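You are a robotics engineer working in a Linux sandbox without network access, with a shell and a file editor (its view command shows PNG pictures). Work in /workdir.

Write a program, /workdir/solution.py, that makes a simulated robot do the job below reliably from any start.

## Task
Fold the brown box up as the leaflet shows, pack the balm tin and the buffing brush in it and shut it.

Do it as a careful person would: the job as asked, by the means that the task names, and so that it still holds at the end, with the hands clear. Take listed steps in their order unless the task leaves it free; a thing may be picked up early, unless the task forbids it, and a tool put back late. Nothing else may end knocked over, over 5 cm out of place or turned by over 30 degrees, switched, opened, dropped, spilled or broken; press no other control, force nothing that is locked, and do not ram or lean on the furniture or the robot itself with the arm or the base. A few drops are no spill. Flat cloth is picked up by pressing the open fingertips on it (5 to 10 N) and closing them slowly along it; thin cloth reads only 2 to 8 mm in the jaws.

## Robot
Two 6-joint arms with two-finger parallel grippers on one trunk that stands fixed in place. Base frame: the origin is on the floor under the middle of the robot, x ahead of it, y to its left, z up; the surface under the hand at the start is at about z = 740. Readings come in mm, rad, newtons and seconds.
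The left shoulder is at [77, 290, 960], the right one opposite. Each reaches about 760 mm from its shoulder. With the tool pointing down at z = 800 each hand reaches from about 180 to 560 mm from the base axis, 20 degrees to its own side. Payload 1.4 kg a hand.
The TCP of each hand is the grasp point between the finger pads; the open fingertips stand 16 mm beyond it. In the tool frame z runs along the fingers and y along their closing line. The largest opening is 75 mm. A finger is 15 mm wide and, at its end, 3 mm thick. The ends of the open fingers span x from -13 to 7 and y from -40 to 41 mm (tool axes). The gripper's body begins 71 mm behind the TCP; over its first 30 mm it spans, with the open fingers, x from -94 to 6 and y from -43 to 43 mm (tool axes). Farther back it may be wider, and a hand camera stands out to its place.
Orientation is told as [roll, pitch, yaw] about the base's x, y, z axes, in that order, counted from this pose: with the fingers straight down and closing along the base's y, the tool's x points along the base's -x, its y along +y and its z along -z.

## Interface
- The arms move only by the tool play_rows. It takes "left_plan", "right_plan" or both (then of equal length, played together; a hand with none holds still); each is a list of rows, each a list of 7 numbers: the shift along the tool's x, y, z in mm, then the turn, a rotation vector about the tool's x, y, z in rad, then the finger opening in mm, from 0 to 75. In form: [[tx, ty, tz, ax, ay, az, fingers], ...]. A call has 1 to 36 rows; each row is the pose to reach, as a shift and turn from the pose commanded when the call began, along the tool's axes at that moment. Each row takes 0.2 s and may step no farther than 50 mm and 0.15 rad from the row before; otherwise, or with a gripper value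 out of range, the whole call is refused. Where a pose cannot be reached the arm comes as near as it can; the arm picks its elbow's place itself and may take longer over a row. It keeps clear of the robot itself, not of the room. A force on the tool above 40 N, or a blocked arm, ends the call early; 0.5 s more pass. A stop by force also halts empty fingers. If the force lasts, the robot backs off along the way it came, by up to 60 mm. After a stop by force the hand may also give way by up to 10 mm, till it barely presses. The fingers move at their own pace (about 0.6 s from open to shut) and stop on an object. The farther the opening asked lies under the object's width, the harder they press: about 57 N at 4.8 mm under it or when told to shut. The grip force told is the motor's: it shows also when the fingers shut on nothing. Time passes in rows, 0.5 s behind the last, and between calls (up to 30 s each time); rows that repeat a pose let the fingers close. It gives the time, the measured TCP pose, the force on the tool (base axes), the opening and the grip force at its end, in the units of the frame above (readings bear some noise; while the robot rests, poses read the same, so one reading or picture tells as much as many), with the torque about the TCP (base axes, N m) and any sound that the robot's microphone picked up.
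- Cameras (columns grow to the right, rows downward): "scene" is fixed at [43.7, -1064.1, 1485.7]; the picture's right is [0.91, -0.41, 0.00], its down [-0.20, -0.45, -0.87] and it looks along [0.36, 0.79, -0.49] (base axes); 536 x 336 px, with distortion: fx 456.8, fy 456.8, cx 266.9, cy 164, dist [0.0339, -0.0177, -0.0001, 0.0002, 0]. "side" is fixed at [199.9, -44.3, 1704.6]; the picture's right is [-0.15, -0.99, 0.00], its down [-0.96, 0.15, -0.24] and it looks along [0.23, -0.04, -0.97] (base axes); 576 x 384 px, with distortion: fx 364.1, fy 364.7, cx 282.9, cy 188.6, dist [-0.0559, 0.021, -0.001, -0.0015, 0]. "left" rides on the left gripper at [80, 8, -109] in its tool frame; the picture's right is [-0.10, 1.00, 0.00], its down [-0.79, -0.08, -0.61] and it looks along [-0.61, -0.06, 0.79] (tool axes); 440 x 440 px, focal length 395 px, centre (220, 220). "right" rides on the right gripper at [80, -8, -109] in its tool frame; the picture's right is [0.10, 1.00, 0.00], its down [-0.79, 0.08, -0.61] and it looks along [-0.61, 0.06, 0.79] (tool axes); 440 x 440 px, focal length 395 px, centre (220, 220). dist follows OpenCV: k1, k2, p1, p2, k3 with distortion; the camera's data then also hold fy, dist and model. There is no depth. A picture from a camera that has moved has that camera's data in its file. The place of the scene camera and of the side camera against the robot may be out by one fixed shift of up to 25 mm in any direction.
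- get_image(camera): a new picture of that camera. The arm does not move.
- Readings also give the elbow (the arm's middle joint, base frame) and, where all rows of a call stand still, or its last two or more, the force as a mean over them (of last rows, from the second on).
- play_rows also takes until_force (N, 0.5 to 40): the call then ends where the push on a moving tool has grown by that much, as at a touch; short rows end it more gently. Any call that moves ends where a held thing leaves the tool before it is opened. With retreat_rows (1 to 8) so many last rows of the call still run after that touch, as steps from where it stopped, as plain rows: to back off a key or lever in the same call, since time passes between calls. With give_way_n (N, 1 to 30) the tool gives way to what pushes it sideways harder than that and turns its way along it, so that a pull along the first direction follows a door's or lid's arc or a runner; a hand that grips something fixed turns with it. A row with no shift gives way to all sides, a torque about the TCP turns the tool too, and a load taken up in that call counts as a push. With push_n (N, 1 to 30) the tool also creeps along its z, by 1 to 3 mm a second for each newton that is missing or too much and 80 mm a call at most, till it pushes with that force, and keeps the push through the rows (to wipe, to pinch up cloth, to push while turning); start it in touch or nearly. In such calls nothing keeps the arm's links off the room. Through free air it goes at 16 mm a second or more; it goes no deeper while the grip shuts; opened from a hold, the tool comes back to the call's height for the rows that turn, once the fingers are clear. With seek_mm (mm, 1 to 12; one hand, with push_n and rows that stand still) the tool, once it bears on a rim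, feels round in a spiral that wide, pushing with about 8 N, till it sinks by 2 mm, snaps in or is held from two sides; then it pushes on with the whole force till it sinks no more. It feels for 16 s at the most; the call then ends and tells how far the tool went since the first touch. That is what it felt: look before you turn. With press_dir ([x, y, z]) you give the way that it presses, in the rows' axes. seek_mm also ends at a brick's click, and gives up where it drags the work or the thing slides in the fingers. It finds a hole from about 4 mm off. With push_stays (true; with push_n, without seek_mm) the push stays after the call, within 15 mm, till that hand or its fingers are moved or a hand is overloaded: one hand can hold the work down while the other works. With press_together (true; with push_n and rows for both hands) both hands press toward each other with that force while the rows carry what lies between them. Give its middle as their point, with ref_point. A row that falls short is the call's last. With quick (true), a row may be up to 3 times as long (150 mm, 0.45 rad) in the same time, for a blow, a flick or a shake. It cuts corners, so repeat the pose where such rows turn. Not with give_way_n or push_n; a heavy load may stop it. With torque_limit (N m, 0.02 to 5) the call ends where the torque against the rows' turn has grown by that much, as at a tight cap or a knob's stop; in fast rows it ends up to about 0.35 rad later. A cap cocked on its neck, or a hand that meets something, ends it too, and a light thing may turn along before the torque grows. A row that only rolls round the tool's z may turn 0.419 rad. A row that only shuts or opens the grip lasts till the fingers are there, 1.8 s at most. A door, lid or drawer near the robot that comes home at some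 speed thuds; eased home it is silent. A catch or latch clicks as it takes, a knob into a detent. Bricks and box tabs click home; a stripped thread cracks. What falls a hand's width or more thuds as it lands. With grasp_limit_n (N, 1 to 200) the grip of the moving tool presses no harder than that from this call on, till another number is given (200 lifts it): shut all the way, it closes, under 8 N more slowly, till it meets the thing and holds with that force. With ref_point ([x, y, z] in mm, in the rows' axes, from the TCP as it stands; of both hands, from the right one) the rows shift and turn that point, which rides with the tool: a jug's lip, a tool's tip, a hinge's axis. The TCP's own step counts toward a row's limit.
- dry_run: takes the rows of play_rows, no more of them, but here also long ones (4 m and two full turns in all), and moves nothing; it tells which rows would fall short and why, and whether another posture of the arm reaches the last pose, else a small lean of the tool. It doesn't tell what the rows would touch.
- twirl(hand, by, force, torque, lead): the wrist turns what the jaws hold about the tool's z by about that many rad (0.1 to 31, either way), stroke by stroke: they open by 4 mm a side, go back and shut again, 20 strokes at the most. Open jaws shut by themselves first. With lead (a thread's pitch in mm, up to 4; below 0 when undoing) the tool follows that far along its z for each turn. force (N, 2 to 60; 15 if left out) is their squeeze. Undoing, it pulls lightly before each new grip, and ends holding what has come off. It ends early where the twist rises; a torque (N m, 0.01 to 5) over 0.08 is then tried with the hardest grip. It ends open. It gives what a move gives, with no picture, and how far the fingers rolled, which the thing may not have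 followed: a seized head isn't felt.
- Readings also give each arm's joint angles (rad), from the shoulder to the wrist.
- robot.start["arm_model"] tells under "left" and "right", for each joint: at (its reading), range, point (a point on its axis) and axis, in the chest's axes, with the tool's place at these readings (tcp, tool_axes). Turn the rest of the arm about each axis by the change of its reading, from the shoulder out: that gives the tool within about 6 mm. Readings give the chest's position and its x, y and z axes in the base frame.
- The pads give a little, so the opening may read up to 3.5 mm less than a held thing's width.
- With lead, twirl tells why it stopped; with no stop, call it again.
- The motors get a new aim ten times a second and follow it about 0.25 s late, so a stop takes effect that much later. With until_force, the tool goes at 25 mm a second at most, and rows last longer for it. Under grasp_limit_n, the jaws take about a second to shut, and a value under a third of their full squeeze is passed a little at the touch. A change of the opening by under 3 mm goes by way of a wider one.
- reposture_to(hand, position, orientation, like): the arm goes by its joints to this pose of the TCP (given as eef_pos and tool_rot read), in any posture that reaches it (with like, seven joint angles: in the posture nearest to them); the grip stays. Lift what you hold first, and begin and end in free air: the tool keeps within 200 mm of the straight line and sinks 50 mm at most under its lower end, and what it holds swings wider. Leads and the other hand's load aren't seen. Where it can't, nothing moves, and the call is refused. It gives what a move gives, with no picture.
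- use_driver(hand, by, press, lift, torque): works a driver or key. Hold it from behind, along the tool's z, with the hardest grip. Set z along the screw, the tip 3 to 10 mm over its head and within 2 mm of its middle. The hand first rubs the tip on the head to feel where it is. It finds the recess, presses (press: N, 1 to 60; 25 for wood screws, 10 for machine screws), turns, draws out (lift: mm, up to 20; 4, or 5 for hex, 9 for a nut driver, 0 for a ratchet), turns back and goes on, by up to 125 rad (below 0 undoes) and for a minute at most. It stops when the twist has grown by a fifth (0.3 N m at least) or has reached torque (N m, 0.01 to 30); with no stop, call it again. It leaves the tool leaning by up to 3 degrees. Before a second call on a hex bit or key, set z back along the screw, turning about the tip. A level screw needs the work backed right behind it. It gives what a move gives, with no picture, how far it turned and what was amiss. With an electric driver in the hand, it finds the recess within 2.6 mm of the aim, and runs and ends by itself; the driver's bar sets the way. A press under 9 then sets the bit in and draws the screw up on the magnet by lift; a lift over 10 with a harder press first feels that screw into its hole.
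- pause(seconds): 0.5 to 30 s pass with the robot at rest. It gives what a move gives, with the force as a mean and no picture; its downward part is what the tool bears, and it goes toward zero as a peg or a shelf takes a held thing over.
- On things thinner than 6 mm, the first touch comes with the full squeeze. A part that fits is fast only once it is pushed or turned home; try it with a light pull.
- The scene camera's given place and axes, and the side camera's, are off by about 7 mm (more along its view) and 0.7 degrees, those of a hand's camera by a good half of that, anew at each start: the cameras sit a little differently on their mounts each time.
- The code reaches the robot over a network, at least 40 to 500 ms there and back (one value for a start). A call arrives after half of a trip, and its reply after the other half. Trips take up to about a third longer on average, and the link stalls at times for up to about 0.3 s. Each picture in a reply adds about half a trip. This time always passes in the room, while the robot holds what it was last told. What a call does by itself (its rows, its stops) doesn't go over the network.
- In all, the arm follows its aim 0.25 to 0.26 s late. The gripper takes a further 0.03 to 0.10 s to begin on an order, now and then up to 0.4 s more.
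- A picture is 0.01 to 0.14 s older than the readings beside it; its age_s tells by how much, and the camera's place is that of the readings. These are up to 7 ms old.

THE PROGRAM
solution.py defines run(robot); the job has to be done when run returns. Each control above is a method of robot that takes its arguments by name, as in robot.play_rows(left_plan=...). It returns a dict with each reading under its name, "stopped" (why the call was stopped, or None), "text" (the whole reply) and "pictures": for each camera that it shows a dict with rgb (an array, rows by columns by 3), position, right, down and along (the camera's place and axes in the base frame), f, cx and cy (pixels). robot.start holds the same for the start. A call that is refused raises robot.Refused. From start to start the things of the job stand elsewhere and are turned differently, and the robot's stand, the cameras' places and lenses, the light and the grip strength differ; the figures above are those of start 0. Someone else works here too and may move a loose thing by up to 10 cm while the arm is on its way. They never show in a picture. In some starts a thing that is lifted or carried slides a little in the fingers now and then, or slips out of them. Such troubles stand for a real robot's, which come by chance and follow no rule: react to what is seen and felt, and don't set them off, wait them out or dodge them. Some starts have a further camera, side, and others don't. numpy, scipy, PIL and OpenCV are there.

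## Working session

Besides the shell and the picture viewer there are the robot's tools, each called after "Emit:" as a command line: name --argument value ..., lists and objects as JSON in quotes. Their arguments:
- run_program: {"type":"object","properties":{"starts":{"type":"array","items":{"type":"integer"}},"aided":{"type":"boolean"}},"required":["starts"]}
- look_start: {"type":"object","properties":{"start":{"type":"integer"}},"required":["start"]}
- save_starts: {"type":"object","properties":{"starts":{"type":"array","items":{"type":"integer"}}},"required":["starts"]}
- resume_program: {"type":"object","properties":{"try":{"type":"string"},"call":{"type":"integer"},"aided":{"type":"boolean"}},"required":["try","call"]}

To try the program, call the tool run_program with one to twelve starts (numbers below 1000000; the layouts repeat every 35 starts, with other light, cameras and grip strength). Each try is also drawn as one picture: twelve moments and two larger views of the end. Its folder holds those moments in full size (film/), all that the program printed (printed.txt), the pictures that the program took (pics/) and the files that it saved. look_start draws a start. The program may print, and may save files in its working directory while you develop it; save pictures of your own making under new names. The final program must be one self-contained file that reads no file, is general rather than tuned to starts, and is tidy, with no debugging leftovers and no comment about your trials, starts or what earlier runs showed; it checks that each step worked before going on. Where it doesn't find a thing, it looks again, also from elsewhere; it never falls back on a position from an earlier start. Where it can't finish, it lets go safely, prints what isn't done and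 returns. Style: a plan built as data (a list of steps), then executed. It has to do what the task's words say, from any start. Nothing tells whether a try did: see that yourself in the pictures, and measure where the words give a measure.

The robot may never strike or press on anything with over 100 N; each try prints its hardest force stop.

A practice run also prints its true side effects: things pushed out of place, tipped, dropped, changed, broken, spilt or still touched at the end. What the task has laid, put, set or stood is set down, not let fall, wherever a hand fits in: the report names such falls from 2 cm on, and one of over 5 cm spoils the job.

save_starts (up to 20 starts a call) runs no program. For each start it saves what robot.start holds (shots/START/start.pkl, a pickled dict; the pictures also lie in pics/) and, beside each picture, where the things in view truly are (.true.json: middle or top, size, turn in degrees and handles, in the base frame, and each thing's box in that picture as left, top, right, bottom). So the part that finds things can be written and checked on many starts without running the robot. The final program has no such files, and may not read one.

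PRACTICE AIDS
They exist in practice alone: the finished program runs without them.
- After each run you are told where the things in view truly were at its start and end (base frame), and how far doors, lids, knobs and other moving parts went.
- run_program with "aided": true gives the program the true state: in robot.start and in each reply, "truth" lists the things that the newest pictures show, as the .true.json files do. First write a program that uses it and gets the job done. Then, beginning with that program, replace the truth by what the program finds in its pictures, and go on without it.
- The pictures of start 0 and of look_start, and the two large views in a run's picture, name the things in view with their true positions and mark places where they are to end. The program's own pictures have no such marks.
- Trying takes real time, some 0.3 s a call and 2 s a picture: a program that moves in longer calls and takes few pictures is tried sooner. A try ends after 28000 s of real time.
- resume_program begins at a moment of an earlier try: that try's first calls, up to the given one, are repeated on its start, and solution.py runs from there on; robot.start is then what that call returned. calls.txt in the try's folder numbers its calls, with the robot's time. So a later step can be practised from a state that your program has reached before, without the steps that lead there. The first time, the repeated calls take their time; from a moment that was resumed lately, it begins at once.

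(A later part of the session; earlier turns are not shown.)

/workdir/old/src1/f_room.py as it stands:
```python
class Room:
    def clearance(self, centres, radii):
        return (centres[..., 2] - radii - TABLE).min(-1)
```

```bash
cd /workdir && cat src/a_math.py src/b_kin.py src/c_box.py
```

```text
import collections
import copy
import functools
import itertools
import re

import cv2
import numpy as np
from scipy import ndimage
from scipy.optimize import least_squares
from scipy.sparse import csr_matrix
from scipy.sparse.csgraph import dijkstra
from scipy.spatial import cKDTree
from scipy.spatial.transform import Rotation

# ---------------------------------------------------------------- geometry


def vec(*values):
    return np.array(values, float)


EX, EY, UP = np.eye(3)
HAND_DOWN = np.diag([-1., 1., -1.])
TABLE = 740.


def unit(v):
    return v / np.linalg.norm(v, axis=-1, keepdims=True)


def norm(v):
    return np.linalg.norm(v, axis=-1)


def cos_sin(degrees):
    return np.cos(np.radians(degrees)), np.sin(np.radians(degrees))


def turn(rotation_vector):
    return Rotation.from_rotvec(rotation_vector).as_matrix()


def turn_vector(matrix):
    return Rotation.from_matrix(matrix).as_rotvec()


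def about(axis, angle):
    """Rotation matrices about a coordinate axis, for any array of angles in rad."""
    i, j = (axis + 1) % 3, (axis + 2) % 3
    matrix = np.zeros(np.shape(angle) + (3, 3))
    matrix[..., axis, axis] = 1
    matrix[..., i, i] = matrix[..., j, j] = np.cos(angle)
    matrix[..., j, i] = np.sin(angle)
    matrix[..., i, j] = -matrix[..., j, i]
    return matrix


def apply(matrix, v):
    return np.einsum('...ij,...j->...i', matrix, v)


def wrap(angle):
    return (angle + np.pi) % (2 * np.pi) - np.pi


def tool_axes(pointing, closing):
    z = unit(pointing)
    y = unit(closing - z * (z @ closing))
    return np.c_[np.cross(y, z), y, z]


def to_segment(points, a, b):
    """Distance of points [..., n, 3] from the segments a-b [..., 3]."""
    d = (b - a)[..., None, :]
    w = points - a[..., None, :]
    t = np.clip((w * d).sum(-1) / (d * d).sum(-1), 0, 1)
    return norm(w - t[..., None] * d)


def grid(*axes):
    return np.stack(np.meshgrid(*axes, indexing='ij'), -1)


def on_places(places, points):
    """Points [..., 3] of a thing, for each of its places [n, (x, y, yaw)] on the table: [n, ..., 3]."""
    places = places.reshape((-1,) + (1,) * (points.ndim - 1) + (3,))
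    return apply(about(2, places[..., 2]), points) + places * vec(1, 1, 0) + TABLE * UP


class Trouble(Exception):
    """A step that did not go as planned."""


# ---------------------------------------------------------------- the arms' shape

SIDE = {'left': 1., 'right': -1.}
Q_LOW = vec(-2.583, -1.535, 0.45, -1.535, 0.035, -2.059)
Q_HIGH = vec(3.019, 2.059, 3.054, 1.535, 3.106, 2.059)
FLANGE_TO_TOOL = np.array([[0, 0, 1.], [0, 1, 0], [-1, 0, 0]])
WRIST_TO_TCP = vec(166.3, 0, -44)
UPPER_ARM, FOREARM, WRIST = vec(0, 0, 264), vec(245, 0, 60), vec(74, 0, 0)
TIP = vec(1, 0, 16)                              # between the fingers' ends, in tool axes
STIFFNESS = vec(300, 330, 220, 28, 17, 10)       # N m / rad, as the motors read it
FLEX = vec(0, .5, 1, 5, 5, 0) / 1000             # rad / N m, which the motors don't read
SLAB_FRONT, SLAB_TOP = 170., 886.                # the plate that the arms stand on
ARM_BALLS = 10                                   # how many of an arm's balls lie before the hand's


def shoulder(hand):
    return vec(60, 300 * SIDE[hand], 960)


def chain(hand, q):
    """TCP, tool axes, and a point on each joint with its axis, for joint angles [..., 6]."""
    s = SIDE[hand]
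    r1 = about(2, -s * q[..., 0])
    r2 = r1 @ about(1, q[..., 1])
    r3 = r2 @ about(1, q[..., 2] - np.pi / 2)
    r4 = r3 @ about(1, q[..., 3])
    r5 = r4 @ about(2, s * (q[..., 4] - np.pi / 2))
    r6 = r5 @ about(0, -s * q[..., 5])
    p2 = shoulder(hand) + 20 * r1[..., 0]
    p3 = p2 + r2 @ UPPER_ARM
    p4 = p3 + r3 @ FOREARM
    p5 = p4 + r4 @ WRIST
    points = np.stack([shoulder(hand) + 0 * p2, p2, p3, p4, p5, p5], -2)
    axes = np.stack([-s * r1[..., 2], r1[..., 1], r1[..., 1], r1[..., 1], s * r4[..., 2], -s * r5[..., 0]], -2)
    return p5 + r6 @ WRIST_TO_TCP, r6 @ FLANGE_TO_TOOL, points, axes


def elbow_angles(out, up):
    """Joints 2 and 3 that bring joint 4 so far out and up; NaN beyond the reach."""
    l1, l2 = norm(UPPER_ARM), norm(FOREARM)
    c = (out ** 2 + up ** 2 - l1 ** 2 - l2 ** 2) / (2 * l1 * l2)
    bend = np.arccos(np.where(np.abs(c) <= 1, c, np.nan))
    return (np.arctan2(out, up) - np.arctan2(l2 * np.sin(bend), l1 + l2 * c),
            bend + np.arctan2(FOREARM[2], FOREARM[0]))


def solve(hand, tcp, axes):
    """Joint angles for TCP poses [..., 3], [..., 3, 3]."""
    s = SIDE[hand]
    flange = axes @ FLANGE_TO_TOOL.T
    w = tcp - flange @ WRIST_TO_TCP - shoulder(hand)
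    heading = np.arctan2(w[..., 1], w[..., 0])
    m = about(2, -heading) @ flange
    swing = np.arcsin(np.clip(m[..., 1, 0], -1, 1))
    dip = np.arctan2(-m[..., 2, 0], m[..., 0, 0])
    roll = np.arctan2(-m[..., 1, 2], m[..., 1, 1])
    q2, q3 = elbow_angles(np.hypot(w[..., 0], w[..., 1]) - 20 - WRIST[0] * np.cos(dip),
                          w[..., 2] + WRIST[0] * np.sin(dip))
    return np.stack([-s * heading, q2, q3, dip - q2 - q3 + np.pi / 2, np.pi / 2 + s * swing, -s * roll], -1)


def solve_tip(hand, tip, axes):
    return solve(hand, tip - axes @ TIP, axes)


def joint_room(q):
    """The least distance of any joint from its ends, in rad."""
    return np.nan_to_num(np.minimum(q - Q_LOW, Q_HIGH - q).min(-1), nan=-9.)


def raised(q, up, out):
    """The posture with the wrist carried up and out, and its own joints unchanged."""
    p = about(1, q[1]) @ (UPPER_ARM + about(1, q[2] - np.pi / 2) @ FOREARM)
    return np.r_[q[0], elbow_angles(p[0] + out, p[2] + up), q[3:]]


def gravity_torque(hand, q):
    tcp, axes, points, joint_axes = chain(hand, q)
    links = [(1.5, points[1:3].mean(0)), (1., points[2:4].mean(0)), (.45, points[3:5].mean(0)),
             (.4, points[4]), (.8, tcp + axes @ vec(-35, 0, -95))]
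    torque = np.zeros(6)
    for last, (mass, centre) in enumerate(links, 2):
        torque[:last] += (joint_axes * np.cross(centre - points, -9.81e-3 * mass * UP)).sum(1)[:last]
    return torque


@functools.lru_cache(maxsize=None)
def tool_balls(hand, gap):
    """Balls (x, y, z, radius) in tool axes that fill the hand; the fingers' ends come last."""
    y = 8 * SIDE[hand]
    rods = [((-44, 0, -170), (-44, 0, -95), 30, 4), ((85, y, -116), (85, y, -116), 22, 1),
            ((20, y, -118), (50, y, -118), 8, 2)]
    for x0, x1, out, z, radius, count in ((-88, -6, 30 - gap / 2, -72, 17, 4), (-92, -6, 14, -56, 14, 4),
                                          (-52, -3, 8, -32, 9, 4), (-22, 0, 3, -10, 6, 3), (1, 1, 1, 11, 4, 1)):
        for s in (-1, 1):
            rods.append(((x0, s * (gap / 2 + out), z), (x1, s * (gap / 2 + out), z), radius, count))
    return np.vstack([np.c_[np.linspace(a, b, count), np.full(count, radius)] for a, b, radius, count in rods])


def arm_balls(hand, q, gap=75.):
    """Centres [..., n, 3] and radii of balls that fill forearm, wrist and hand, and the joints' points."""
    tcp, axes, points, joint_axes = chain(hand, q)
    elbow, j4, j5 = (points[..., k, :] for k in (2, 3, 4))
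    motor = SIDE[hand] * joint_axes[..., 4, :]
    arm = [elbow + (j4 - elbow) * t for t in np.linspace(.1, 1, 6)]
    arm += [(j4 + j5) / 2, j5, j5 + 50 * motor, j5 + 75 * motor]
    tool = tool_balls(hand, gap)
    centres = np.concatenate([np.stack(arm, -2), tcp[..., None, :] + tool[:, :3] @ np.swapaxes(axes, -1, -2)], -2)
    return centres, np.r_[[35] * 8, 38, 38, tool[:, 3]], points


def body_room(centres, radii, points):
    """Clearance in mm between an arm's hand and the robot's own plate, base and upper arm."""
    slab = np.hypot(np.maximum(centres[..., 0] - SLAB_FRONT, 0), np.maximum(centres[..., 2] - SLAB_TOP, 0)) - radii
    base, hand, size = points[..., 0, :], centres[..., 6:, :], radii[6:]
    return np.minimum.reduce([slab.min(-1),
                              (to_segment(hand, base - 160 * UP, base) - size).min(-1) - 76,
                              (to_segment(hand, points[..., 1, :], points[..., 2, :]) - size).min(-1) - 56])


def mutual_room(a, a_radii, b, b_radii):
    """Clearance in mm between two sets of balls."""
    squared = (a * a).sum(-1)[..., None] + (b * b).sum(-1)[..., None, :] - 2 * a @ np.swapaxes(b, -1, -2)
    return (np.sqrt(np.maximum(squared, 0)) - a_radii[:, None] - b_radii).min((-1, -2))


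# A calibration holds: joint offsets (mrad), the camera's shift (mm) and turn (mrad) on the hand,
# the joints' sag under gravity (mrad / N m), and the shift (mm) and turn (mrad) of the arm's foot.
CAL_MEAN = np.r_[[0] * 12, 0, .3, .2, 5, 3.5, 0, 0, 0, 0, 0, -12, 0]
CAL_SPREAD = np.r_[10, 15, 10, 45, 25, 35, 4, 4, 6, 5, 5, 5, .1, .5, 1, 2, 3, .1, 4, 4, 4, 5, 10, 2]
JOINT_PLAY = vec(0, .7, 0, 2.2, 2.3, 1.5)        # mrad, taken up by the arm's weight


def true_angles(hand, cal, q):
    torque = gravity_torque(hand, q)
    return q + (cal[:6] + cal[12:18] * torque + JOINT_PLAY * np.tanh(torque / .1)) / 1000


def true_foot(hand, cal):
    """The arm's shoulder and lean. The readings are true at a hand that points down, whatever joint 4's offset."""
    return shoulder(hand) + cal[18:21] + .235 * cal[3] * EX, turn(cal[21:24] / 1000)


def true_pose(hand, cal, q):
    """Where the TCP truly is when the motors read q."""
    (tcp, axes), (foot, lean) = chain(hand, true_angles(hand, cal, q))[:2], true_foot(hand, cal)
    return foot + lean @ (tcp - shoulder(hand)), lean @ axes


def rough_readings(hand, cal, tip, axes):
    """What the motors read, but for the sag, when the fingers truly are at these poses."""
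    foot, lean = true_foot(hand, cal)
    return solve_tip(hand, shoulder(hand) + (tip - foot) @ lean, lean.T @ axes) - cal[:6] / 1000


# ---------------------------------------------------------------- the box

CARD, BOX_HEIGHT = 3., 46.


class Panel:
    """A panel of the flat blank. In the box's axes x runs across and y towards the lid."""

    def __init__(self, parent, hinge, outward, outline):
        self.parent = parent
        self.hinge = vec(*hinge, CARD / 2)
        self.outward = vec(*outward, 0)
        self.along = np.cross(self.outward, UP)
        self.outline = np.c_[outline, np.full(len(outline), CARD / 2)]
        x, y = self.outline[:, :2].T
        if x @ np.roll(y, -1) < y @ np.roll(x, -1):
            self.outline = self.outline[::-1]
        self.length = ((self.outline - self.hinge) @ self.outward).max()

    def turned(self, angle):
        c, s = cos_sin(angle)
        out = self.outward
        return np.outer(self.along, self.along) + np.outer(c * out + s * UP, out) + np.outer(c * UP - s * out, UP)


def symmetric(*half):
    return list(half) + [(-x, y) for x, y in half[::-1]]


def blank_panels():
    panels = {
        'base': Panel(None, (0, 0), (0, 1), symmetric((91.5, -71.5), (91.5, 71.5))),
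        'front wall': Panel('base', (0, -71.5), (0, -1), symmetric((92.5, -71.5), (93.3, -114.5))),
        'wall top': Panel('front wall', (0, -114.5), (0, -1), symmetric((88.6, -114.5), (88.8, -121.3))),
        'inner wall': Panel('wall top', (0, -121.3), (0, -1), symmetric((88.8, -121.3), (86.1, -162.8))),
        'back wall': Panel('base', (0, 71.5), (0, 1), symmetric((91.8, 71.5), (91.9, 114.6))),
        'lid': Panel('back wall', (0, 114.6), (0, 1), symmetric((87, 114.6), (87, 247.5))),
        'flap': Panel('lid', (0, 247.5), (0, 1), symmetric((83.3, 247.5), (70.9, 284.1)))}
    for name, s in (('right', 1), ('left', -1)):
        def mirrored(*outline):
            return [(s * x, y) for x, y in outline]
        side = name + ' side'
        panels[side] = Panel('base', (91.5 * s, 0), (s, 0), mirrored((91.5, -68), (135, -68), (135, 68), (91.5, 68)))
        panels[name + ' front ear'] = Panel(side, (114 * s, -68), (0, -1), mirrored(
            (94.8, -68), (94.8, -124.5), (122.8, -124.5), (133, -103.9), (132.8, -68)))
        panels[name + ' back ear'] = Panel(side, (114 * s, 68), (0, 1), mirrored(
            (94.8, 68), (94.8, 119.5), (123.1, 119.5), (133.1, 99), (132.9, 68)))
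        panels[name + ' wing'] = Panel('lid', (87 * s, 194), (s, 0), mirrored(
            (87, 120.1), (99.7, 125.5), (111.1, 138.6), (122.6, 159.7), (122.6, 229), (87, 242.5)))
        panels[name + ' tab'] = Panel('inner wall', (50 * s, -162.8), (0, -1), mirrored(
            (33, -162.8), (34, -165.8), (66, -165.8), (67, -162.8)))
    return panels


PANELS = blank_panels()
CREASES = [name for name in PANELS if name != 'base' and 'tab' not in name]
OUTER_CREASES = [name for name in CREASES if 'ear' not in name]


def inside(outline, points, slack=0.):
    """Which points lie within a convex outline that runs anticlockwise."""
    a = outline[:, :2]
    d = unit(np.roll(a, -1, 0) - a)
    w = points[..., None, :2] - a
    return (d[:, 0] * w[..., 1] - d[:, 1] * w[..., 0] > -slack).all(-1)


def panel_points(panel, spacing):
    """Points spread over a panel and along its rim."""
    low, high = panel.outline.min(0), panel.outline.max(0)
    spread = grid(np.arange(low[0], high[0], spacing), np.arange(low[1], high[1], spacing), [CARD / 2]).reshape(-1, 3)
    rim = [np.linspace(a, b, int(norm(b - a) / spacing) + 1, endpoint=False)
           for a, b in zip(panel.outline, np.roll(panel.outline, -1, 0))]
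    return np.vstack(rim + [spread[inside(panel.outline, spread, -spacing / 3)]])


PANEL_POINTS = {name: panel_points(panel, 12.) for name, panel in PANELS.items()}


def creases(name, angle):
    """The inner wall bends at both edges of the wall's top."""
    return {'wall top': angle / 2, name: angle / 2} if name == 'inner wall' else {name: angle}


def hangs_on(name, parents):
    return name is not None and (name in parents or hangs_on(PANELS[name].parent, parents))


class Placed:
    """Something that stands on the table at a place (x, y, yaw)."""

    place = None

    @property
    def origin(self):
        return vec(*self.place[:2], TABLE)

    @property
    def axes(self):
        return about(2, self.place[2])

    def to_world(self, points):
        return points @ self.axes.T + self.origin

    def to_own(self, points):
        return (points - self.origin) @ self.axes

    def at(self, place):
        moved = copy.copy(self)
        moved.place = np.array(place, float)
        return moved


class Box(Placed):
    """The box's place and the angle of each crease in degrees."""

    def __init__(self, place, angles=None):
        self.place = np.array(place, float)
        self.angles = {name: 0. for name in PANELS}
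        self.angles.update(angles or {})

    def bent(self, angles):
        return Box(self.place, {**self.angles, **angles})

    def relaxed(self):
        """The table keeps a crease from bending backwards."""
        return self.bent({name: max(angle, 0.) for name, angle in self.angles.items()})

    def bend(self, name):
        return sum(self.angles[crease] for crease in creases(name, 0))

    def folds(self):
        """For each panel the rotation and shift that take it from the flat blank to where it is now."""
        folds = {None: (np.eye(3), np.zeros(3))}
        for name, panel in PANELS.items():
            rotation, shift = folds[panel.parent]
            own = panel.turned(self.angles[name])
            folds[name] = rotation @ own, shift + rotation @ (panel.hinge - own @ panel.hinge)
        return folds

    def point(self, name, flat):
        rotation, shift = self.folds()[name]
        return np.asarray(flat, float) @ rotation.T + shift

    def cloud(self, without=()):
        """Points all over the card in the box's axes, less the named panels and what hangs on them."""
        folds = self.folds()
        return np.vstack([points @ folds[name][0].T + folds[name][1]
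                          for name, points in PANEL_POINTS.items() if not hangs_on(name, without)])


class Item(Placed):
    """A thing to pack: a block, or a disc if it is as wide as long."""

    def __init__(self, name, size):
        self.name, self.size = name, vec(*size)
        self.round = size[0] == size[1]
        self.packed = False

    def outline(self, count=24):
        c, s = cos_sin(np.arange(count) * 360 / count)
        power = 1 if self.round else .25
        return np.c_[np.sign(c) * abs(c) ** power, np.sign(s) * abs(s) ** power, 0 * c] * self.size / 2

    def cloud(self):
        rim = self.outline()
        return np.vstack([rim * shrink + height * self.size[2] * UP
                          for shrink, height in ((1, 0), (1, .5), (1, 1), (.5, 1))])
```

```bash
cd /workdir && cat src/d_arm.py src/e_moves.py
```

```text
# ---------------------------------------------------------------- moving the arms


class Way:
    """A waypoint of the fingers' ends: place, tool axes, opening, and the force they are to exert at an offset."""

    def __init__(self, tip, axes, gap, force=0 * UP, offset=0 * UP):
        self.tip, self.axes, self.gap, self.force, self.offset = tip, axes, gap, force, offset

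    def moved(self, shift=0 * UP, gap=None, force=0 * UP):
        return Way(self.tip + shift, self.axes, self.gap if gap is None else gap, force, self.offset)

    def back(self, distance, gap=None):
        return self.moved(-distance * self.axes[:, 2], gap)

    def on(self, thing):
        """From a thing's axes into the world's."""
        axes = thing.axes
        return Way(thing.to_world(self.tip), axes @ self.axes, self.gap, axes @ self.force, axes @ self.offset)

    def seen_from(self, thing):
        return Way(thing.to_own(self.tip), thing.axes.T @ self.axes, self.gap)

    def balls(self, hand):
        balls = tool_balls(hand, self.gap)
        return self.tip + (balls[:, :3] - TIP) @ self.axes.T, balls[:, 3]


def subdivided(start, rows, step):
    """Rows of (TCP, axes, opening), with more put in so that none is longer than step mm."""
    tcp, axes = start
    fine = []
    for goal, goal_axes, gap in rows:
        spin = turn_vector(goal_axes @ axes.T)
        count = int(max(norm(goal - tcp) / step, norm(spin) / .14)) + 1
        fine += [(tcp + (goal - tcp) * t, turn(spin * t) @ axes, gap) for t in np.arange(1, count + 1) / count]
        tcp, axes = goal, goal_axes
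    return fine


def camera_pose(picture):
    axes = np.c_[picture['right'], picture['down'], picture['along']]
    return vec(*picture['position']), Rotation.from_matrix(axes).as_matrix()


class Arm:
    def __init__(self, link, name):
        self.link, self.name = link, name
        self.cal = CAL_MEAN.copy()
        self.aim = self.reading()
        self.aim_gap = min(self.gap, 75.)
        position, axes = camera_pose(link.reply['pictures'].get(name) or link.picture(name))
        self.mount = (position - self.aim[0]) @ self.aim[1], self.aim[1].T @ axes

    def read(self, what):
        return np.array(self.link.reply[f'{self.name}_{what}'], float)

    def reading(self):
        return self.read('eef_pos'), Rotation.from_euler('xyz', self.read('tool_rot')).as_matrix() @ HAND_DOWN

    @property
    def gap(self):
        return float(self.read('finger_gap'))

    @property
    def force(self):
        return self.read('contact_force')

    @property
    def q(self):
        return solve(self.name, *self.reading())

    def now(self):
        tcp, axes = true_pose(self.name, self.cal, self.q)
        return Way(tcp + axes @ TIP, axes, self.aim_gap)

    def posture_behind(self, position, axes):
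        """The joint readings that go with a camera pose as the robot tells it."""
        axes = axes @ self.mount[1].T
        return solve(self.name, position - axes @ self.mount[0], axes)

    def true_mount(self, cal):
        return self.mount[0] + cal[6:9], turn(cal[9:12] / 1000) @ self.mount[1]

    def true_camera(self, q, cal):
        (tcp, axes), (position, own) = true_pose(self.name, cal, q), self.true_mount(cal)
        return tcp + axes @ position, axes @ own

    def balls(self):
        """Balls that fill the whole arm as it stands."""
        centres, radii, points = arm_balls(self.name, true_angles(self.name, self.cal, self.q), round(self.gap))
        return np.vstack([centres, np.linspace(points[1], points[2], 6)]), np.r_[radii, [45] * 6]

    def posture(self, way):
        """The joint angles to ask for, so that the fingers truly get to the waypoint and exert its force."""
        goal = way.tip - way.axes @ TIP
        tcp, axes = goal, way.axes
        for _ in range(3):
            q = solve(self.name, tcp, axes)
            if joint_room(q) < -.08:
                raise Trouble(f'a place is out of the {self.name} arm\'s reach')
            true_tcp, true_axes = true_pose(self.name, self.cal, q)
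            tcp, axes = tcp + goal - true_tcp, way.axes @ true_axes.T @ axes
        _, _, points, joint_axes = chain(self.name, q)
        torque = (joint_axes * np.cross(way.tip + way.offset - points, way.force)).sum(1) / 1000
        return np.clip(q + torque * (1 / STIFFNESS + FLEX), Q_LOW + .002, Q_HIGH - .002)

    def play(self, rows, carrying=False, **options):
        """Runs rows of (TCP, axes, opening). Card that slips from between the fingers ends them only when carrying."""
        slips = 0
        while rows:
            rows = subdivided(self.aim, rows, 46.)
            part = rows[:36]
            tcp, axes = self.aim
            plan = [[*(axes.T @ (p - tcp)), *turn_vector(axes.T @ r), gap] for p, r, gap in part]
            reply = self.link.call('play_rows', **{self.name + '_plan': np.array(plan, float).tolist()}, **options)
            self.aim, self.aim_gap = part[-1][:2], part[-1][2]
            slipped = re.search(r'row (\d+).*held thing left', reply['stopped'] or '')
            short = re.search('.*short by.*', reply['text'])
            if reply['stopped'] or short and norm(self.reading()[0] - self.aim[0]) > 25:
                self.aim, self.aim_gap = self.reading(), min(self.gap, 75.)
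                slips += 1
                if carrying or not slipped or slips > 15:
                    raise Trouble(f'the {self.name} arm stopped ({reply["stopped"] or short[0]})')
            rows = rows[int(slipped[1]) - 1 if slipped else 36:]

    def follow(self, ways, step=30., **options):
        """Goes straight from waypoint to waypoint, by at most step mm a row."""
        rows = [(*chain(self.name, self.posture(way))[:2], way.gap) for way in ways]
        self.play(subdivided(self.aim, rows, step), **options)

    def get_to(self, way, step=8., rounds=1):
        """Goes to a waypoint, and makes up for what friction or a light load leaves the hand short."""
        self.follow([way], step)
        extra = 0 * UP
        for _ in range(rounds):
            extra = np.clip(extra + way.tip - self.now().tip, -10, 10)
            self.follow([way.moved(extra)] * 2, step)

    def swing(self, postures, gap, **options):
        """Goes from posture to posture by the joints."""
        rows = []
        for a, b in zip(postures, postures[1:]):
            for count in range(1, 200):
                tcp, axes = chain(self.name, np.linspace(a, b, count + 1))[:2]
                spin = turn_vector(axes[1:] @ np.swapaxes(axes[:-1], 1, 2))
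                if norm(np.diff(tcp, axis=0)).max() < 42 and norm(spin).max() < .135:
                    break
            rows += [(p, r, gap) for p, r in zip(tcp[1:], axes[1:])]
        self.play(rows, **options)

    def grip(self, gap, rows=3, **options):
        self.play([(*self.aim, gap)] * rows, **options)

    def settle(self):
        """In free air: counts further moves from where the hand has got to."""
        self.aim = self.reading()

    def downward(self, force):
        """The options of a call that keeps pressing down."""
        return dict(push_n=force, press_dir=(self.aim[1].T @ -UP).tolist())

    def land(self, way, force):
        """Sets the fingers down from just above, and presses."""
        self.follow([way.moved(14 * UP), way.moved(5 * UP)], step=10)
        self.settle()
        self.follow([way.moved(UP), way.moved(force=-UP * 7), way.moved(force=-UP * force / 2)])
        self.grip(way.gap, 8, **self.downward(force))

    def rise(self, height, gap=None, **options):
        """Takes the hand up from whatever it bears on: straight, as far as the joints allow."""
        self.settle()
        way = self.now().moved(gap=gap)
        ways = [way.moved(part * UP) for part in np.arange(height, 0, -12)[::-1]]
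        ways = list(itertools.takewhile(lambda up: joint_room(solve_tip(self.name, up.tip, up.axes)) > 0, ways))
        self.follow(ways, step=13, **options)
        self.settle()
        rest = height - 12 * len(ways)
        for out in (0, -30, -60, 30) if rest > 0 else ():
            if joint_room(raised(self.q, rest, out)) > -.01:
                self.swing([self.q, raised(self.q, rest, out)], way.gap, **options)
                self.settle()
                break


class Link:
    """The robot, its latest reply, and the number of clicks heard."""

    def __init__(self, robot):
        self.robot, self.reply = robot, robot.start
        self.clicks = 0

    def call(self, control, **arguments):
        try:
            self.reply = getattr(self.robot, control)(**arguments)
        except self.robot.Refused as refusal:
            raise Trouble(f'{control} was refused: {refusal}') from None
        self.clicks += sum(line.count('click') for line in self.reply['text'].splitlines() if 'heard' in line)
        return self.reply

    def wait(self, seconds):
        self.call('pause', seconds=seconds)

    def picture(self, camera):
        return self.robot.get_image(camera=camera)['pictures'][camera]


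# ---------------------------------------------------------------- how the fingers meet the card

PITCHES = (0, 12, -12, 25, -25, 38, -38)
FLIPS = (1, -1)
SLOPES = (35, 46, 57)   # degrees, of a hand that takes a low panel; a flatter one would meet the table


def rest_after(angle):
    """Where a crease springs back to, once it has been held at this angle for some seconds."""
    return .63 * angle - 5


def lowest_corner(axes, gap):
    """Height of the lowest corner of the fingers' ends above their middle."""
    return -5.2 * abs(axes[2, 0]) - (gap / 2 + 3) * abs(axes[2, 1])


def leaning(degrees, azimuth):
    """The rotation that leans an upright hand so far."""
    return turn(about(2, np.radians(azimuth)) @ EY * np.radians(degrees))


def across_box(pitch, flip, tilt=0.):
    """Fingers that close along the box's y, pitched along the creases and tilted to point towards the lid."""
    return about(0, np.radians(tilt)) @ about(1, np.radians(pitch)) @ tool_axes(-UP, flip * EY)


class Pinch:
    """One finger stands on the card beside the crease; the other squeezes the panel's edge and rolls it up."""

    def __init__(self, name, pitch, flip, along):
        panel = PANELS[name]
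        extra = 3.4 if name == 'inner wall' else 0.
        self.out, self.length = panel.outward, panel.length + extra
        self.hinge = panel.hinge - extra * self.out + along * panel.along
        self.level = turn(self.out * np.radians(pitch)) @ tool_axes(-UP, flip * self.out)
        self.roll_axis = panel.along
        self.top = 60. if extra else 45.

    def way(self, anchor, gap, roll, opening):
        """The inner finger stands so far inside the crease, and the closing line rises by roll."""
        spin = turn(self.roll_axis * np.radians(roll))
        half = spin @ self.out * gap / 2
        foot = self.hinge - anchor * self.out + UP * (CARD / 2 - lowest_corner(self.level, 0))
        return Way(foot + half + 3 * UP * max(0., cos_sin(roll)[1]), spin @ self.level, opening, offset=-half)

    def start(self, angle):
        """Open, with the outer finger just beyond the panel's edge."""
        way = self.way(75 - self.length * cos_sin(angle)[0] - 5, 75, -2.6, 75)
        way.offset = 0 * UP
        return way

    def rolled(self, anchor, angle, begun_at=0.):
        c, s = cos_sin(angle)
        out, up = self.length * c + 1.5 * s + anchor, self.length * s - 1.5 * c - 1.5
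        depth = max(0., self.length * cos_sin(begun_at)[1] - 2)
        gap = np.sqrt(max(out ** 2 + up ** 2 - depth ** 2, 1.))
        return self.way(anchor, gap, np.degrees(np.arctan2(up, out) - np.arctan2(depth, gap)), 0)


class Grip:
    """The fingers take a panel by its free edge. On a low panel they come in steeper, and turn it as they shut."""

    DEPTH = 14.

    def __init__(self, name, pitch, flip, along=0., slope=0.):
        panel = PANELS[name]
        self.name, self.hinge_axis, self.edge, self.slope = name, panel.along, panel.outward, slope
        self.thickness = 9.6 if name == 'front wall' else CARD
        self.spot = (panel.hinge + (panel.length - self.DEPTH) * panel.outward + along * panel.along
                     + (self.thickness - CARD) / 2 * UP)
        self.level = about(2, np.radians(pitch)) @ tool_axes(-panel.outward, flip * UP)
        self.cost = abs(pitch) * .006 + abs(along) * .004 + max(slope - SLOPES[0], 0) * .012
        self.deeper = max(panel.length - self.DEPTH - 17 / cos_sin(slope)[1], 0) if slope else 0.

    def way(self, box, angle=None, gap=0., off=0.):
        """On the panel, or so far off its edge, with the panel as it is or at the angle."""
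        box = box if angle is None else box.bent(creases(self.name, angle))
        rotation, shift = box.folds()[self.name]
        return Way(rotation @ (self.spot + (off or -self.deeper) * self.edge) + shift, rotation @ self.level, gap)

    def lowest(self, box):
        return max(self.slope, box.bend(self.name)) if self.slope else box.bend(self.name)

    def open_ways(self, box):
        """Before the edge, and astride the panel."""
        slant = self.lowest(box) - box.bend(self.name)
        way = self.way(box, gap=round(23 + self.thickness + slant / 8), off=-slant / 12)
        spin = turn(self.hinge_axis * np.radians(slant))
        way.axes = spin @ way.axes
        way.tip[2] = max(way.tip[2], 2 - lowest_corner(way.axes, way.gap))
        outward = spin @ box.folds()[self.name][0] @ self.edge
        return [way.moved(38 * outward), way.moved(24 * outward), way]


def edge_grips(box, name, pitches, alongs):
    slopes = [0] + [slope for slope in SLOPES if slope > box.bend(name) + 1]
    return [Grip(name, *how) for how in itertools.product(pitches, FLIPS, alongs, slopes[-len(SLOPES):])]


class EarGrip(Grip):
    """The fingers come down on an ear's upper edge."""

    def __init__(self, name, pitch, flip):
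        super().__init__(name, pitch, flip)
        panel = PANELS[name]
        self.edge = PANELS[panel.parent].outward
        self.spot = panel.hinge + 32 * panel.outward + 4 * self.edge
        self.level = about(2, np.radians(pitch)) @ tool_axes(-self.edge, flip * UP)


def pressing_ways(spots, height, tilts=(0, 25, 42, 52)):
    """Shut fingers that stand on the spots, leaning and rolled every way; each with its lean in degrees."""
    for tilt in tilts:
        for azimuth, roll in itertools.product(range(0, 360, 45) if tilt else [0], range(0, 360, 90)):
            axes = leaning(tilt, azimuth) @ about(2, np.radians(roll)) @ HAND_DOWN
            for x, y in spots:
                yield Way(vec(x, y, height - lowest_corner(axes, 0)), axes, 0.), tilt


def scooping_ways(box, pitch, flip, along):
    """One finger scoops the front up and drives the inner wall over."""
    front_now, top, inner = (box.angles[name] for name in ('front wall', 'wall top', 'inner wall'))
    ways = []
    for front, first, second, reach, tilt, gap, forward, down in (
            (0, 0, 0, 56, 45, 0, 0, 0), (0, 0, 0, 34, 45, 0, 0, 0), (10, 11, 20, 30, 45, 0, 0, 0),
            (25, 15, 25, 26, 40, 0, 0, 0), (45, 16, 26, 22, 30, 0, 1, 0), (65, 17, 27, 17, 20, 0, 2, 0),
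            (86, 17, 27, 15, 10, 30, 2, 0), (86, 30, 33, 14, 5, 30, 1, 7), (85, 50, 38, 14, 5, 30, 0, 11),
            (85, 70, 42, 14, 5, 28, -1, 12), (86, 90, 45, 14, 5, 26, -1, 12)):
        touch = box.bent({'front wall': max(front, front_now), 'wall top': max(first, top),
                          'inner wall': max(second, inner)}).point(
            'inner wall', (along, PANELS['inner wall'].hinge[1] - reach, 0))
        axes = across_box(pitch, flip, tilt)
        tip = touch - (gap / 2 + 2) * flip * axes[:, 1] - UP * lowest_corner(axes, 0)
        if front == 0:
            tip[2] = 2.5 - lowest_corner(axes, 0)
        ways.append(Way(tip, axes, gap, vec(0, forward, -down)))
    return ways


def straddling_ways(box, pitch, flip, along):
    """The open fingers come down over a front wall that has sprung back, and stand it up again."""
    now, hinge = min(box.angles['front wall'], 87), PANELS['front wall'].hinge
    return [Way(hinge + about(0, np.radians(90 - angle)) @ vec(along, inward, height),
                across_box(pitch, flip, 90 - angle), 30., vec(0, 0, -down))
            for angle, inward, height, down in (
                (now, 5, 75, 0), (now, 5, 52, 0), (now, 8, 36, 3), ((now + 87) / 2, 12, 35, 5), (87, 12, 35, 7))]


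def roll_over_ways(box, pitch, flip, along):
    """The front goes up and over; the fingers then slide down the double wall and squeeze it at its foot."""
    start = straddling_ways if box.bend('inner wall') > 70 and box.bend('front wall') > 30 else scooping_ways
    return start(box, pitch, flip, along) + [
        Way(vec(along, y, z), across_box(pitch, flip), gap, -down * UP) for y, z, gap, down in (
            (-66, 31, 30, 4), (-63, 22, 30, 2), (-62, 15, 27, 3), (-62, 10, 27, 3), (-64, 10, 19, 0), (-66, 11, 13, 0),
            (-68, 11, 6, 0), (-68, 13, 12, 0), (-68, 22, 12, 0))]


def on_front_wall(tilt, flip, along, pitch=0., gap=75.):
    """Both fingers stand on top of the double wall; the hand leans away from the lid by tilt."""
    axes = about(0, np.radians(tilt)) @ about(1, np.radians(pitch)) @ tool_axes(-UP, flip * EX)
    return Way(vec(along, -67 + tilt / 16, BOX_HEIGHT + 1 - lowest_corner(axes, gap)), axes, gap)


def push_on(box, name, along, reach, axes, force, off=3.):
    """Shut fingers against the outside of a panel, so far from its crease."""
    outside = -box.folds()[name][0][:, 2]
    touch = box.point(name, (along, PANELS[name].hinge[1] + reach, 0))
    return Way(touch + off * outside, axes, 0., -force * outside)


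def lid_raising_ways(box, axes, along):
    """A finger lifts the lid and stands the back wall up."""
    back, lid = box.angles['back wall'], box.angles['lid']
    ways = [push_on(box, 'lid', along, reach, axes, 0, 14) for reach in (158, 112)]
    for way in ways:
        way.tip[2] = max(ways[1].tip[2], 4 - lowest_corner(axes, 0))
    for back_to, lid_to, reach, force in ((45, 8, 112, 1), (58, 15, 92, 1), (68, 22, 68, 2), (76, 28, 50, 3),
                                          (91, 34, 44, 4)):
        bent = box.bent({'back wall': max(back_to, back), 'lid': max(lid_to, lid)})
        ways.append(push_on(bent, 'lid', along, reach, axes, force))
    return ways


def lid_holding_way(axes, along, lid, behind=0., force=0 * UP):
    """One finger bears on the lid at this angle; the other stands so far behind the back wall."""
    rearward = axes[:, 1] * np.sign(axes[1, 1])
    gap = min(75., round(40 / -rearward[2]))
    reach = gap * rearward[1] - behind - CARD
    bearing = vec(along, 71.5 - reach, BOX_HEIGHT + reach * np.tan(np.radians(90 - lid)) - lowest_corner(axes, -6))
    return Way(bearing + gap / 2 * rearward, axes, gap, force)


def tucking_way(pitch, gap, edge, force=0.):
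    """Upright fingers pass just over the front wall; their straight side, at y = edge, sweeps the flap in."""
    axes = about(1, np.radians(pitch)) @ tool_axes(-UP, EX)
    return Way(vec(0, edge - 5.5, BOX_HEIGHT + 5 - lowest_corner(axes, gap)), axes, gap, force * EY)
```

```bash
cd /workdir && cat src/f_room.py src/g_plan.py src/i1_work.py
```

```text
# ---------------------------------------------------------------- the room

CELL = 10.
CELLS = grid(np.arange(0, 1100, CELL), np.arange(-1000, 900, CELL))
LOW_THINGS, TALL_THINGS = 35., 330.


def distance_map(mask):
    """Distance in mm from the marked cells; below zero within them."""
    if not mask.any():
        return np.full(mask.shape, 1000.)
    return np.where(mask, .5 - ndimage.distance_transform_edt(mask), ndimage.distance_transform_edt(~mask) - .5) * CELL


def look_up(table, points):
    index = np.moveaxis((points[..., :2] - CELLS[0, 0]) / CELL, -1, 0)
    return ndimage.map_coordinates(table, index, order=1, mode='nearest')


class Room:
    """Where the table's top is, and what stands on it."""

    def __init__(self, top, low, tall):
        self.top, self.low, self.tall = top, low, tall
        self.from_top, self.from_low, self.from_tall = map(distance_map, (top, low, tall))

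    def with_items(self, items):
        low = self.low.copy()
        for item in items:
            own = item.to_own(np.dstack([CELLS, 0 * CELLS[..., 0]]))
            low |= inside(item.outline(), own, CELL / 2)
        return Room(self.top, low, self.tall)

    def on_top(self, points):
        """How far within the table's edges."""
        return -look_up(self.from_top, points)

    def clearance(self, centres, radii):
        height = centres[..., 2] - TABLE
        rooms = [np.hypot(np.maximum(look_up(distances, centres), 0), np.maximum(height - top, 0))
                 for distances, top in ((self.from_low, LOW_THINGS), (self.from_tall, TALL_THINGS))]
        return (np.minimum(*rooms) - radii).min(-1)

    def fit(self, box, places):
        """By how many mm the box at these places keeps on the table and off other things."""
        cloud = box.cloud()
        cloud = cloud[np.argsort(-cloud[:, 2])]
        cloud = cloud[np.unique(np.round(cloud[:, :2] / 24), axis=0, return_index=True)[1]]
        fit = self.on_top(on_places(places, grid([-65, 65], [-45, 45, 95], [0.]))).min((1, 2, 3))
        near = fit > -40
        points = on_places(places[near], cloud)
        front = np.where(cloud[:, 2] > 15, SLAB_FRONT + 12, 115.)
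        fit[near] = np.minimum.reduce([fit[near], look_up(self.from_low, points).min(-1) - 18,
                                       look_up(self.from_tall, points).min(-1) - 26, (points[..., 0] - front).min(-1)])
        return fit


# ---------------------------------------------------------------- choosing hands, postures and the box's place

ENOUGH = .2     # of scores: 0 is at some limit, 1 is well clear of all
HOVER = 50.     # from this height a hand comes down to hold the card


class Move:
    """One way for a hand to do its part: key waypoints, the points that need table under them, and details."""

    def __init__(self, how, keys, cost=0., feet=((0, 0),), limit=1.):
        self.how, self.keys, self.cost, self.limit = how, keys, cost, limit
        self.feet = np.array([vec(*foot[:2], 0) for foot in feet])


def clear_moves(hand, moves, cloud, margin=2.):
    """The moves whose hand keeps off the table and off the points, the fingers' ends aside."""
    tree = cKDTree(np.vstack([cloud[cloud[:, 2] > 2 * CARD], -999 * UP]))
    kept = []
    for move in moves:
        centres, radii = (np.array(part) for part in zip(*(key.balls(hand) for key in move.keys)))
        if ((centres[..., 2] - radii)[:, :-2].min() > margin
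                and (tree.query(centres, distance_upper_bound=60)[0] - radii).min() > margin):
            kept.append(move)
    return kept


class Moves:
    """A hand's moves for one purpose, rated together for many places of the thing they belong to."""

    def __init__(self, arm, moves):
        self.arm, self.hand, self.moves = arm, arm.name, moves
        self.tips = np.array([[key.tip for key in move.keys] for move in moves])
        self.axes = np.array([[key.axes for key in move.keys] for move in moves])
        self.feet = np.array([move.feet for move in moves])
        self.costs, self.limits = np.array([(move.cost, move.limit) for move in moves]).T
        self.gap = max(key.gap for key in moves[0].keys)

    def balls(self):
        balls = tool_balls(self.hand, self.gap)
        return self.tips[:, :, None] + (balls[:, :3] - TIP) @ np.swapaxes(self.axes, -1, -2), balls[:, 3]

    def rate(self, room, places):
        """Scores [place, move] and postures [place, move, key, 6]."""
        tips, axes = on_places(places, self.tips), about(2, places[:, 2, None, None]) @ self.axes
        readings = rough_readings(self.hand, self.arm.cal, tips, axes)
        scores = np.minimum.reduce([(joint_room(readings).min(-1) - .01) / .24,
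                                    room.on_top(on_places(places, self.feet)).min(-1) / 25,
                                    np.broadcast_to(self.limits, tips.shape[:2])])
        reached = scores > 0
        q = np.full(readings.shape, np.nan)
        if reached.any():
            q[reached] = solve_tip(self.hand, tips[reached], axes[reached])
            q = np.where(np.isnan(q), readings, q)
            centres, radii, points = arm_balls(self.hand, q[reached], self.gap)
            wrist = (centres[..., :ARM_BALLS, 2] - radii[:ARM_BALLS]).min(-1) - TABLE - 20
            clearance = np.minimum.reduce([body_room(centres, radii, points) + 6, wrist,
                                           room.clearance(centres, radii) - 2])
            scores[reached] = np.minimum(scores[reached], clearance.min(-1) / 25)
        return scores, q


class Choice:
    def __init__(self, score, value, arm=None, move=None, aids=()):
        self.score, self.value, self.arm, self.move, self.aids = score, value, arm, move, aids


class Team:
    """The moves of the working hand and, for each duty of the other, its moves and the keys during which it lasts."""

    def __init__(self, arm, helper, moves, duties=()):
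        self.usable = bool(moves) and all(aids for aids, _ in duties)
        if not self.usable:
            return
        self.work = Moves(arm, moves)
        self.duties = []
        centres, radii = self.work.balls()
        for aids, during in duties:
            aid = Moves(helper, aids)
            aid_centres, aid_radii = aid.balls()
            apart = [np.minimum(mutual_room(aid_centres[:, 0], aid_radii, own.reshape(-1, 3), np.tile(radii, len(own))),
                                mutual_room(aid_centres[:, -1, None], aid_radii, own[[0, -1]], radii).min(1))
                     for own in centres[:, during]]
            self.duties.append((aid, during, self.apart_score(np.array(apart))))

    @staticmethod
    def apart_score(clearance):
        return np.minimum((clearance - 4) / 24, 1)

    def choices(self, room, places, tries):
        """The best choice for each place."""
        scores, q = self.work.rate(room, places)
        best = [Choice(-1., -1.)] * len(places)
        hopeful = np.flatnonzero(scores.max(1) > 0)
        if not len(hopeful):
            return best
        rated = [aid.rate(room, places[hopeful]) for aid, _, _ in self.duties]
        for row, place in enumerate(hopeful):
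            pairs = [np.minimum(apart, aid_scores[row]) for (_, _, apart), (aid_scores, _) in zip(self.duties, rated)]
            values = np.minimum.reduce([scores[place]] + [pair.max(1) for pair in pairs]) - self.work.costs
            for move in np.argsort(-values)[:tries]:
                if values[move] <= max(best[place].value, -.3):
                    break
                score, cost, aids = scores[place, move], self.work.costs[move], []
                for (aid, during, _), pair, (_, aid_q) in zip(self.duties, pairs, rated):
                    few = np.argsort(aid.costs - pair[move])[:3 * tries]
                    own = arm_balls(self.work.hand, q[place, move, during], self.work.gap)
                    others = arm_balls(aid.hand, aid_q[row, few][:, [0, -1], None], aid.gap)
                    apart = np.nan_to_num(mutual_room(*own[:2], *others[:2]), nan=-99)
                    apart = np.minimum(apart[:, 0].min(1), apart[:, 1, [0, -1]].min(1))
                    both = np.minimum(pair[move, few], self.apart_score(apart))
                    pick = np.argmax(both - aid.costs[few])
                    score, cost = min(score, both[pick]), cost + aid.costs[few[pick]]
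                    aids.append(aid.moves[few[pick]])
                if score > 0 and score - cost > best[place].value:
                    best[place] = Choice(score, score - cost, self.work.arm, self.work.moves[move], aids)
        return best


def best_choices(teams, room, places, tries=2):
    options = [[Choice(-1., -1.)] * len(places)] + [team.choices(room, places, tries) for team in teams if team.usable]
    return [max(choices, key=lambda choice: choice.value) for choices in zip(*options)]


class Routes:
    """The cheapest ways to slide the box, grip by grip, from where it is to all places of a lattice."""

    STRIDE, TURNS, REGRIP = 25., 36, 500.

    def __init__(self, room, box, handles):
        self.room, self.box = room, box
        x, y, yaw = box.place
        xs, ys = x + self.STRIDE * np.arange(-20, 21), y + self.STRIDE * np.arange(-36, 37)
        xs, ys = xs[(xs > min(200, x - 1)) & (xs < max(700, x + 1))], ys[abs(ys) < max(500, abs(y) + 1)]
        lattice = grid(xs, ys, yaw + 2 * np.pi * np.arange(self.TURNS) / self.TURNS)
        places = lattice.reshape(-1, 3)
        fit = np.concatenate([room.fit(box, part) for part in np.array_split(places, 20)])
        start = np.argmin(norm(places - box.place))
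        self.least_fit = min(fit[start] - 3, 0)
        free = fit >= self.least_fit
        self.places, self.fit = places[free], fit[free]
        index = np.where(free, np.cumsum(free) - 1, -1)
        self.start, count = index[start], len(self.places)
        index = index.reshape(lattice.shape[:3])
        index = np.pad(index, ((1, 1), (1, 1), (0, 0)), constant_values=-1)
        shifts = list(itertools.product((1, 0, -1), repeat=3))[:13]
        a, b = np.tile(index.ravel(), 13), np.concatenate([np.roll(index, shift, (0, 1, 2)).ravel() for shift in shifts])
        a, b, length = (part[(a >= 0) & (b >= 0)] for part in (a, b, np.repeat(norm(shifts), index.size)))
        length *= self.STRIDE * (1 + np.maximum(15 - self.fit[b], 0) / 8)
        self.layers, edges = [None], [(a[:0], a[:0], length[:0])]
        for arm, move, can_take in handles:
            scores = Moves(arm, [move]).rate(room, self.places)[0][:, 0]
            layer = count * len(self.layers)
            self.layers.append((arm, move))
            both = (scores[a] > ENOUGH) & (scores[b] > ENOUGH)
            edges.append((layer + a[both], layer + b[both], (length * (2 - scores[b]))[both]))
            spots = np.flatnonzero(scores > .5)
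            spots = np.r_[spots[spots != self.start], [self.start] * bool(can_take)].astype(int)
            edges.append((spots, layer + spots, np.full(len(spots), self.REGRIP * (.5 + move.cost))))
        tails, heads, weights = (np.concatenate(part) for part in zip(*edges))
        graph = csr_matrix((weights, (tails, heads)), (count * len(self.layers),) * 2)
        costs, self.previous = dijkstra(graph, False, self.start, return_predecessors=True)
        self.costs = costs[:count]

    def first_leg(self, goal):
        """The arm, the move and the places of the first grip on the way to the goal."""
        nodes = [goal]
        while nodes[0] != self.start:
            nodes.insert(0, self.previous[nodes[0]])
        layers, spots = np.divmod(nodes[1:], len(self.places))
        arm, move = self.layers[layers[0]]
        places = self.places[spots[:np.argmax(layers == 0)]]
        places[:, 2] = self.box.place[2] + np.unwrap(places[:, 2] - self.box.place[2])
        return arm, move, self.straightened(Moves(arm, [move]), places)

    def straightened(self, moves, places):
        for last in range(len(places) - 1, 0, -1):
            line = np.linspace(places[0], places[last], 2 * last + 1)
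            if last == 1 or (self.room.fit(self.box, line).min() >= min(self.room.fit(self.box, places).min(), 10)
                             and moves.rate(self.room, line)[0].min() > 2 * ENOUGH):
                return np.vstack([line[:-1], self.straightened(moves, places[last:])])
        return places


# ---------------------------------------------------------------- through free air

HOLD_FORCE = 24.
PARKED = vec(-1.5, -.05, 1.68, 1.3, np.pi / 2, 0)     # swung outwards, with the hand well above the table


class Workplace:
    """The arms, what is known of the things around them, and the ways between these."""

    def __init__(self, robot):
        self.link = Link(robot)
        self.arms = {name: Arm(self.link, name) for name in SIDE}
        self.items = {'brush': Item('brush', (104, 36, 29)), 'tin': Item('tin', (53, 53, 25))}
        self.bench = self.box = None
        self.mapped = False
        self.parked, self.busy = set(), set()
        self.dice = np.random.default_rng(0)

    def other(self, arm):
        return self.arms['left' if arm.name == 'right' else 'right']

    def loose_items(self):
        return [item for item in self.items.values() if item.place is not None and not item.packed]

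    def room(self, without=None):
        return self.bench.with_items([item for item in self.loose_items() if item is not without])

    def cloud(self, box=None, without=()):
        """Points on the card and on what is packed, in the box's axes."""
        return np.vstack([(box or self.box).cloud(without)] + [
            self.box.to_own(item.to_world(item.cloud())) + CARD * UP for item in self.items.values() if item.packed])

    def set_box(self, box):
        """The box has moved, and what is packed with it."""
        for item in self.items.values():
            if item.packed:
                spot = box.to_world(self.box.to_own(item.origin))
                item.place = vec(*spot[:2], item.place[2] + box.place[2] - self.box.place[2])
        self.box = box

    def clearances(self, arm, gap, other_q, load=None):
        """A function that tells, for postures of an arm, how far it is from things, from the robot's body and from
        the other arm, and where its fingers are. A load is given as points in tool axes."""
        room, other = self.room(), self.other(arm)
        card = cKDTree(self.box.to_world(self.cloud()) if self.box else [0 * UP])
        rival = arm_balls(other.name, other_q, round(other.gap))[:2]

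        def clearances(q):
            centres, radii, points = arm_balls(arm.name, q, gap)
            body, tips = body_room(centres, radii, points), centres[:, -1]
            if load is not None:
                tcp, axes = chain(arm.name, q)[:2]
                centres = np.concatenate([centres, tcp[:, None] + load @ np.swapaxes(axes, 1, 2)], 1)
                radii = np.r_[radii, np.full(len(load), 3.)]
            things = np.minimum(np.minimum(card.query(centres)[0] - 2, centres[..., 2] - TABLE) - radii,
                                room.clearance(centres, radii)[:, None]).min(1)
            return np.c_[things, body, mutual_room(centres, radii, *rival)], tips

        return clearances

    def free_path(self, arm, goal, gap, other_q, load=None):
        """Postures that lead a hand to the goal over whatever lies between."""
        start, clearances = arm.q, self.clearances(arm, round(max(gap, arm.gap)), other_q, load)
        ends, end_tips = clearances(np.array([start, goal]))
        lifts = sorted(itertools.product((0, 30, 60, 100, 150, 210), (0, 50, 100, -50, -100)),
                       key=lambda lift: lift[0] + 1.5 * abs(lift[1]))
        for up, out in lifts if ends[1, 2] > 0 else ():
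            high = [raised(start, up, out), raised(goal, up, out)]
            for vias in (high[:1], high[1:], high) if up or out else ([],):
                postures = [start, *vias, goal]
                if vias and joint_room(np.array(vias)).min() < 0:
                    continue
                found, tips = clearances(np.vstack([np.linspace(a, b, int(np.abs(b - a).max() / .05) + 2)
                                                    for a, b in zip(postures, postures[1:])]))
                away = norm(tips[:, None] - end_tips)[..., None]
                if (found >= np.minimum((ends - 3 + away * vec(.2, 0, .06)).min(1), vec(22, 0, 14))).all():
                    return postures
        return None

    def travel(self, arm, way, load=None, **options):
        self.go(arm, arm.posture(way), way.gap, load, **options)

    def go(self, arm, goal, gap=75., load=None, **options):
        other = self.other(arm)
        postures = self.free_path(arm, goal, gap, other.q, load)
        if postures:
            self.parked.discard(arm.name)
            arm.swing(postures, gap, **options)
            arm.settle()
        elif other.name in self.busy | self.parked:
            raise Trouble(f'there is no free way for the {arm.name} hand')
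        else:
            self.park(other, keep=arm)
            self.go(arm, goal, gap, load, **options)

    def bring_both(self, arm, way, other_way):
        """Takes both hands to waypoints at the box, in an order that leaves the second a free way."""
        turns = [(arm, way.on(self.box)), (self.other(arm), other_way.on(self.box))]
        self.park(turns[1][0])
        if not self.free_path(turns[1][0], turns[1][0].posture(turns[1][1]), other_way.gap, arm.posture(turns[0][1])):
            self.park(arm)
            turns.reverse()
        for hand, goal in turns:
            self.travel(hand, goal)
            self.busy.add(hand.name)

    def park(self, arm, keep=None):
        if arm.name not in self.parked:
            busy = set(self.busy)
            self.busy |= {keep.name} if keep else set()
            try:
                self.go(arm, PARKED)
            finally:
                self.busy = busy
            self.parked.add(arm.name)

    def free_hands(self):
        """Lets go of everything and lifts both hands clear."""
        for arm in self.arms.values():
            try:
                if arm.now().tip[2] < TABLE + 120:
                    arm.grip(min(75., arm.gap + 25), grasp_limit_n=200)
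                    arm.rise(70)
            except Trouble as trouble:
                print(f'While letting go, {trouble}.')
        self.busy.clear()
```

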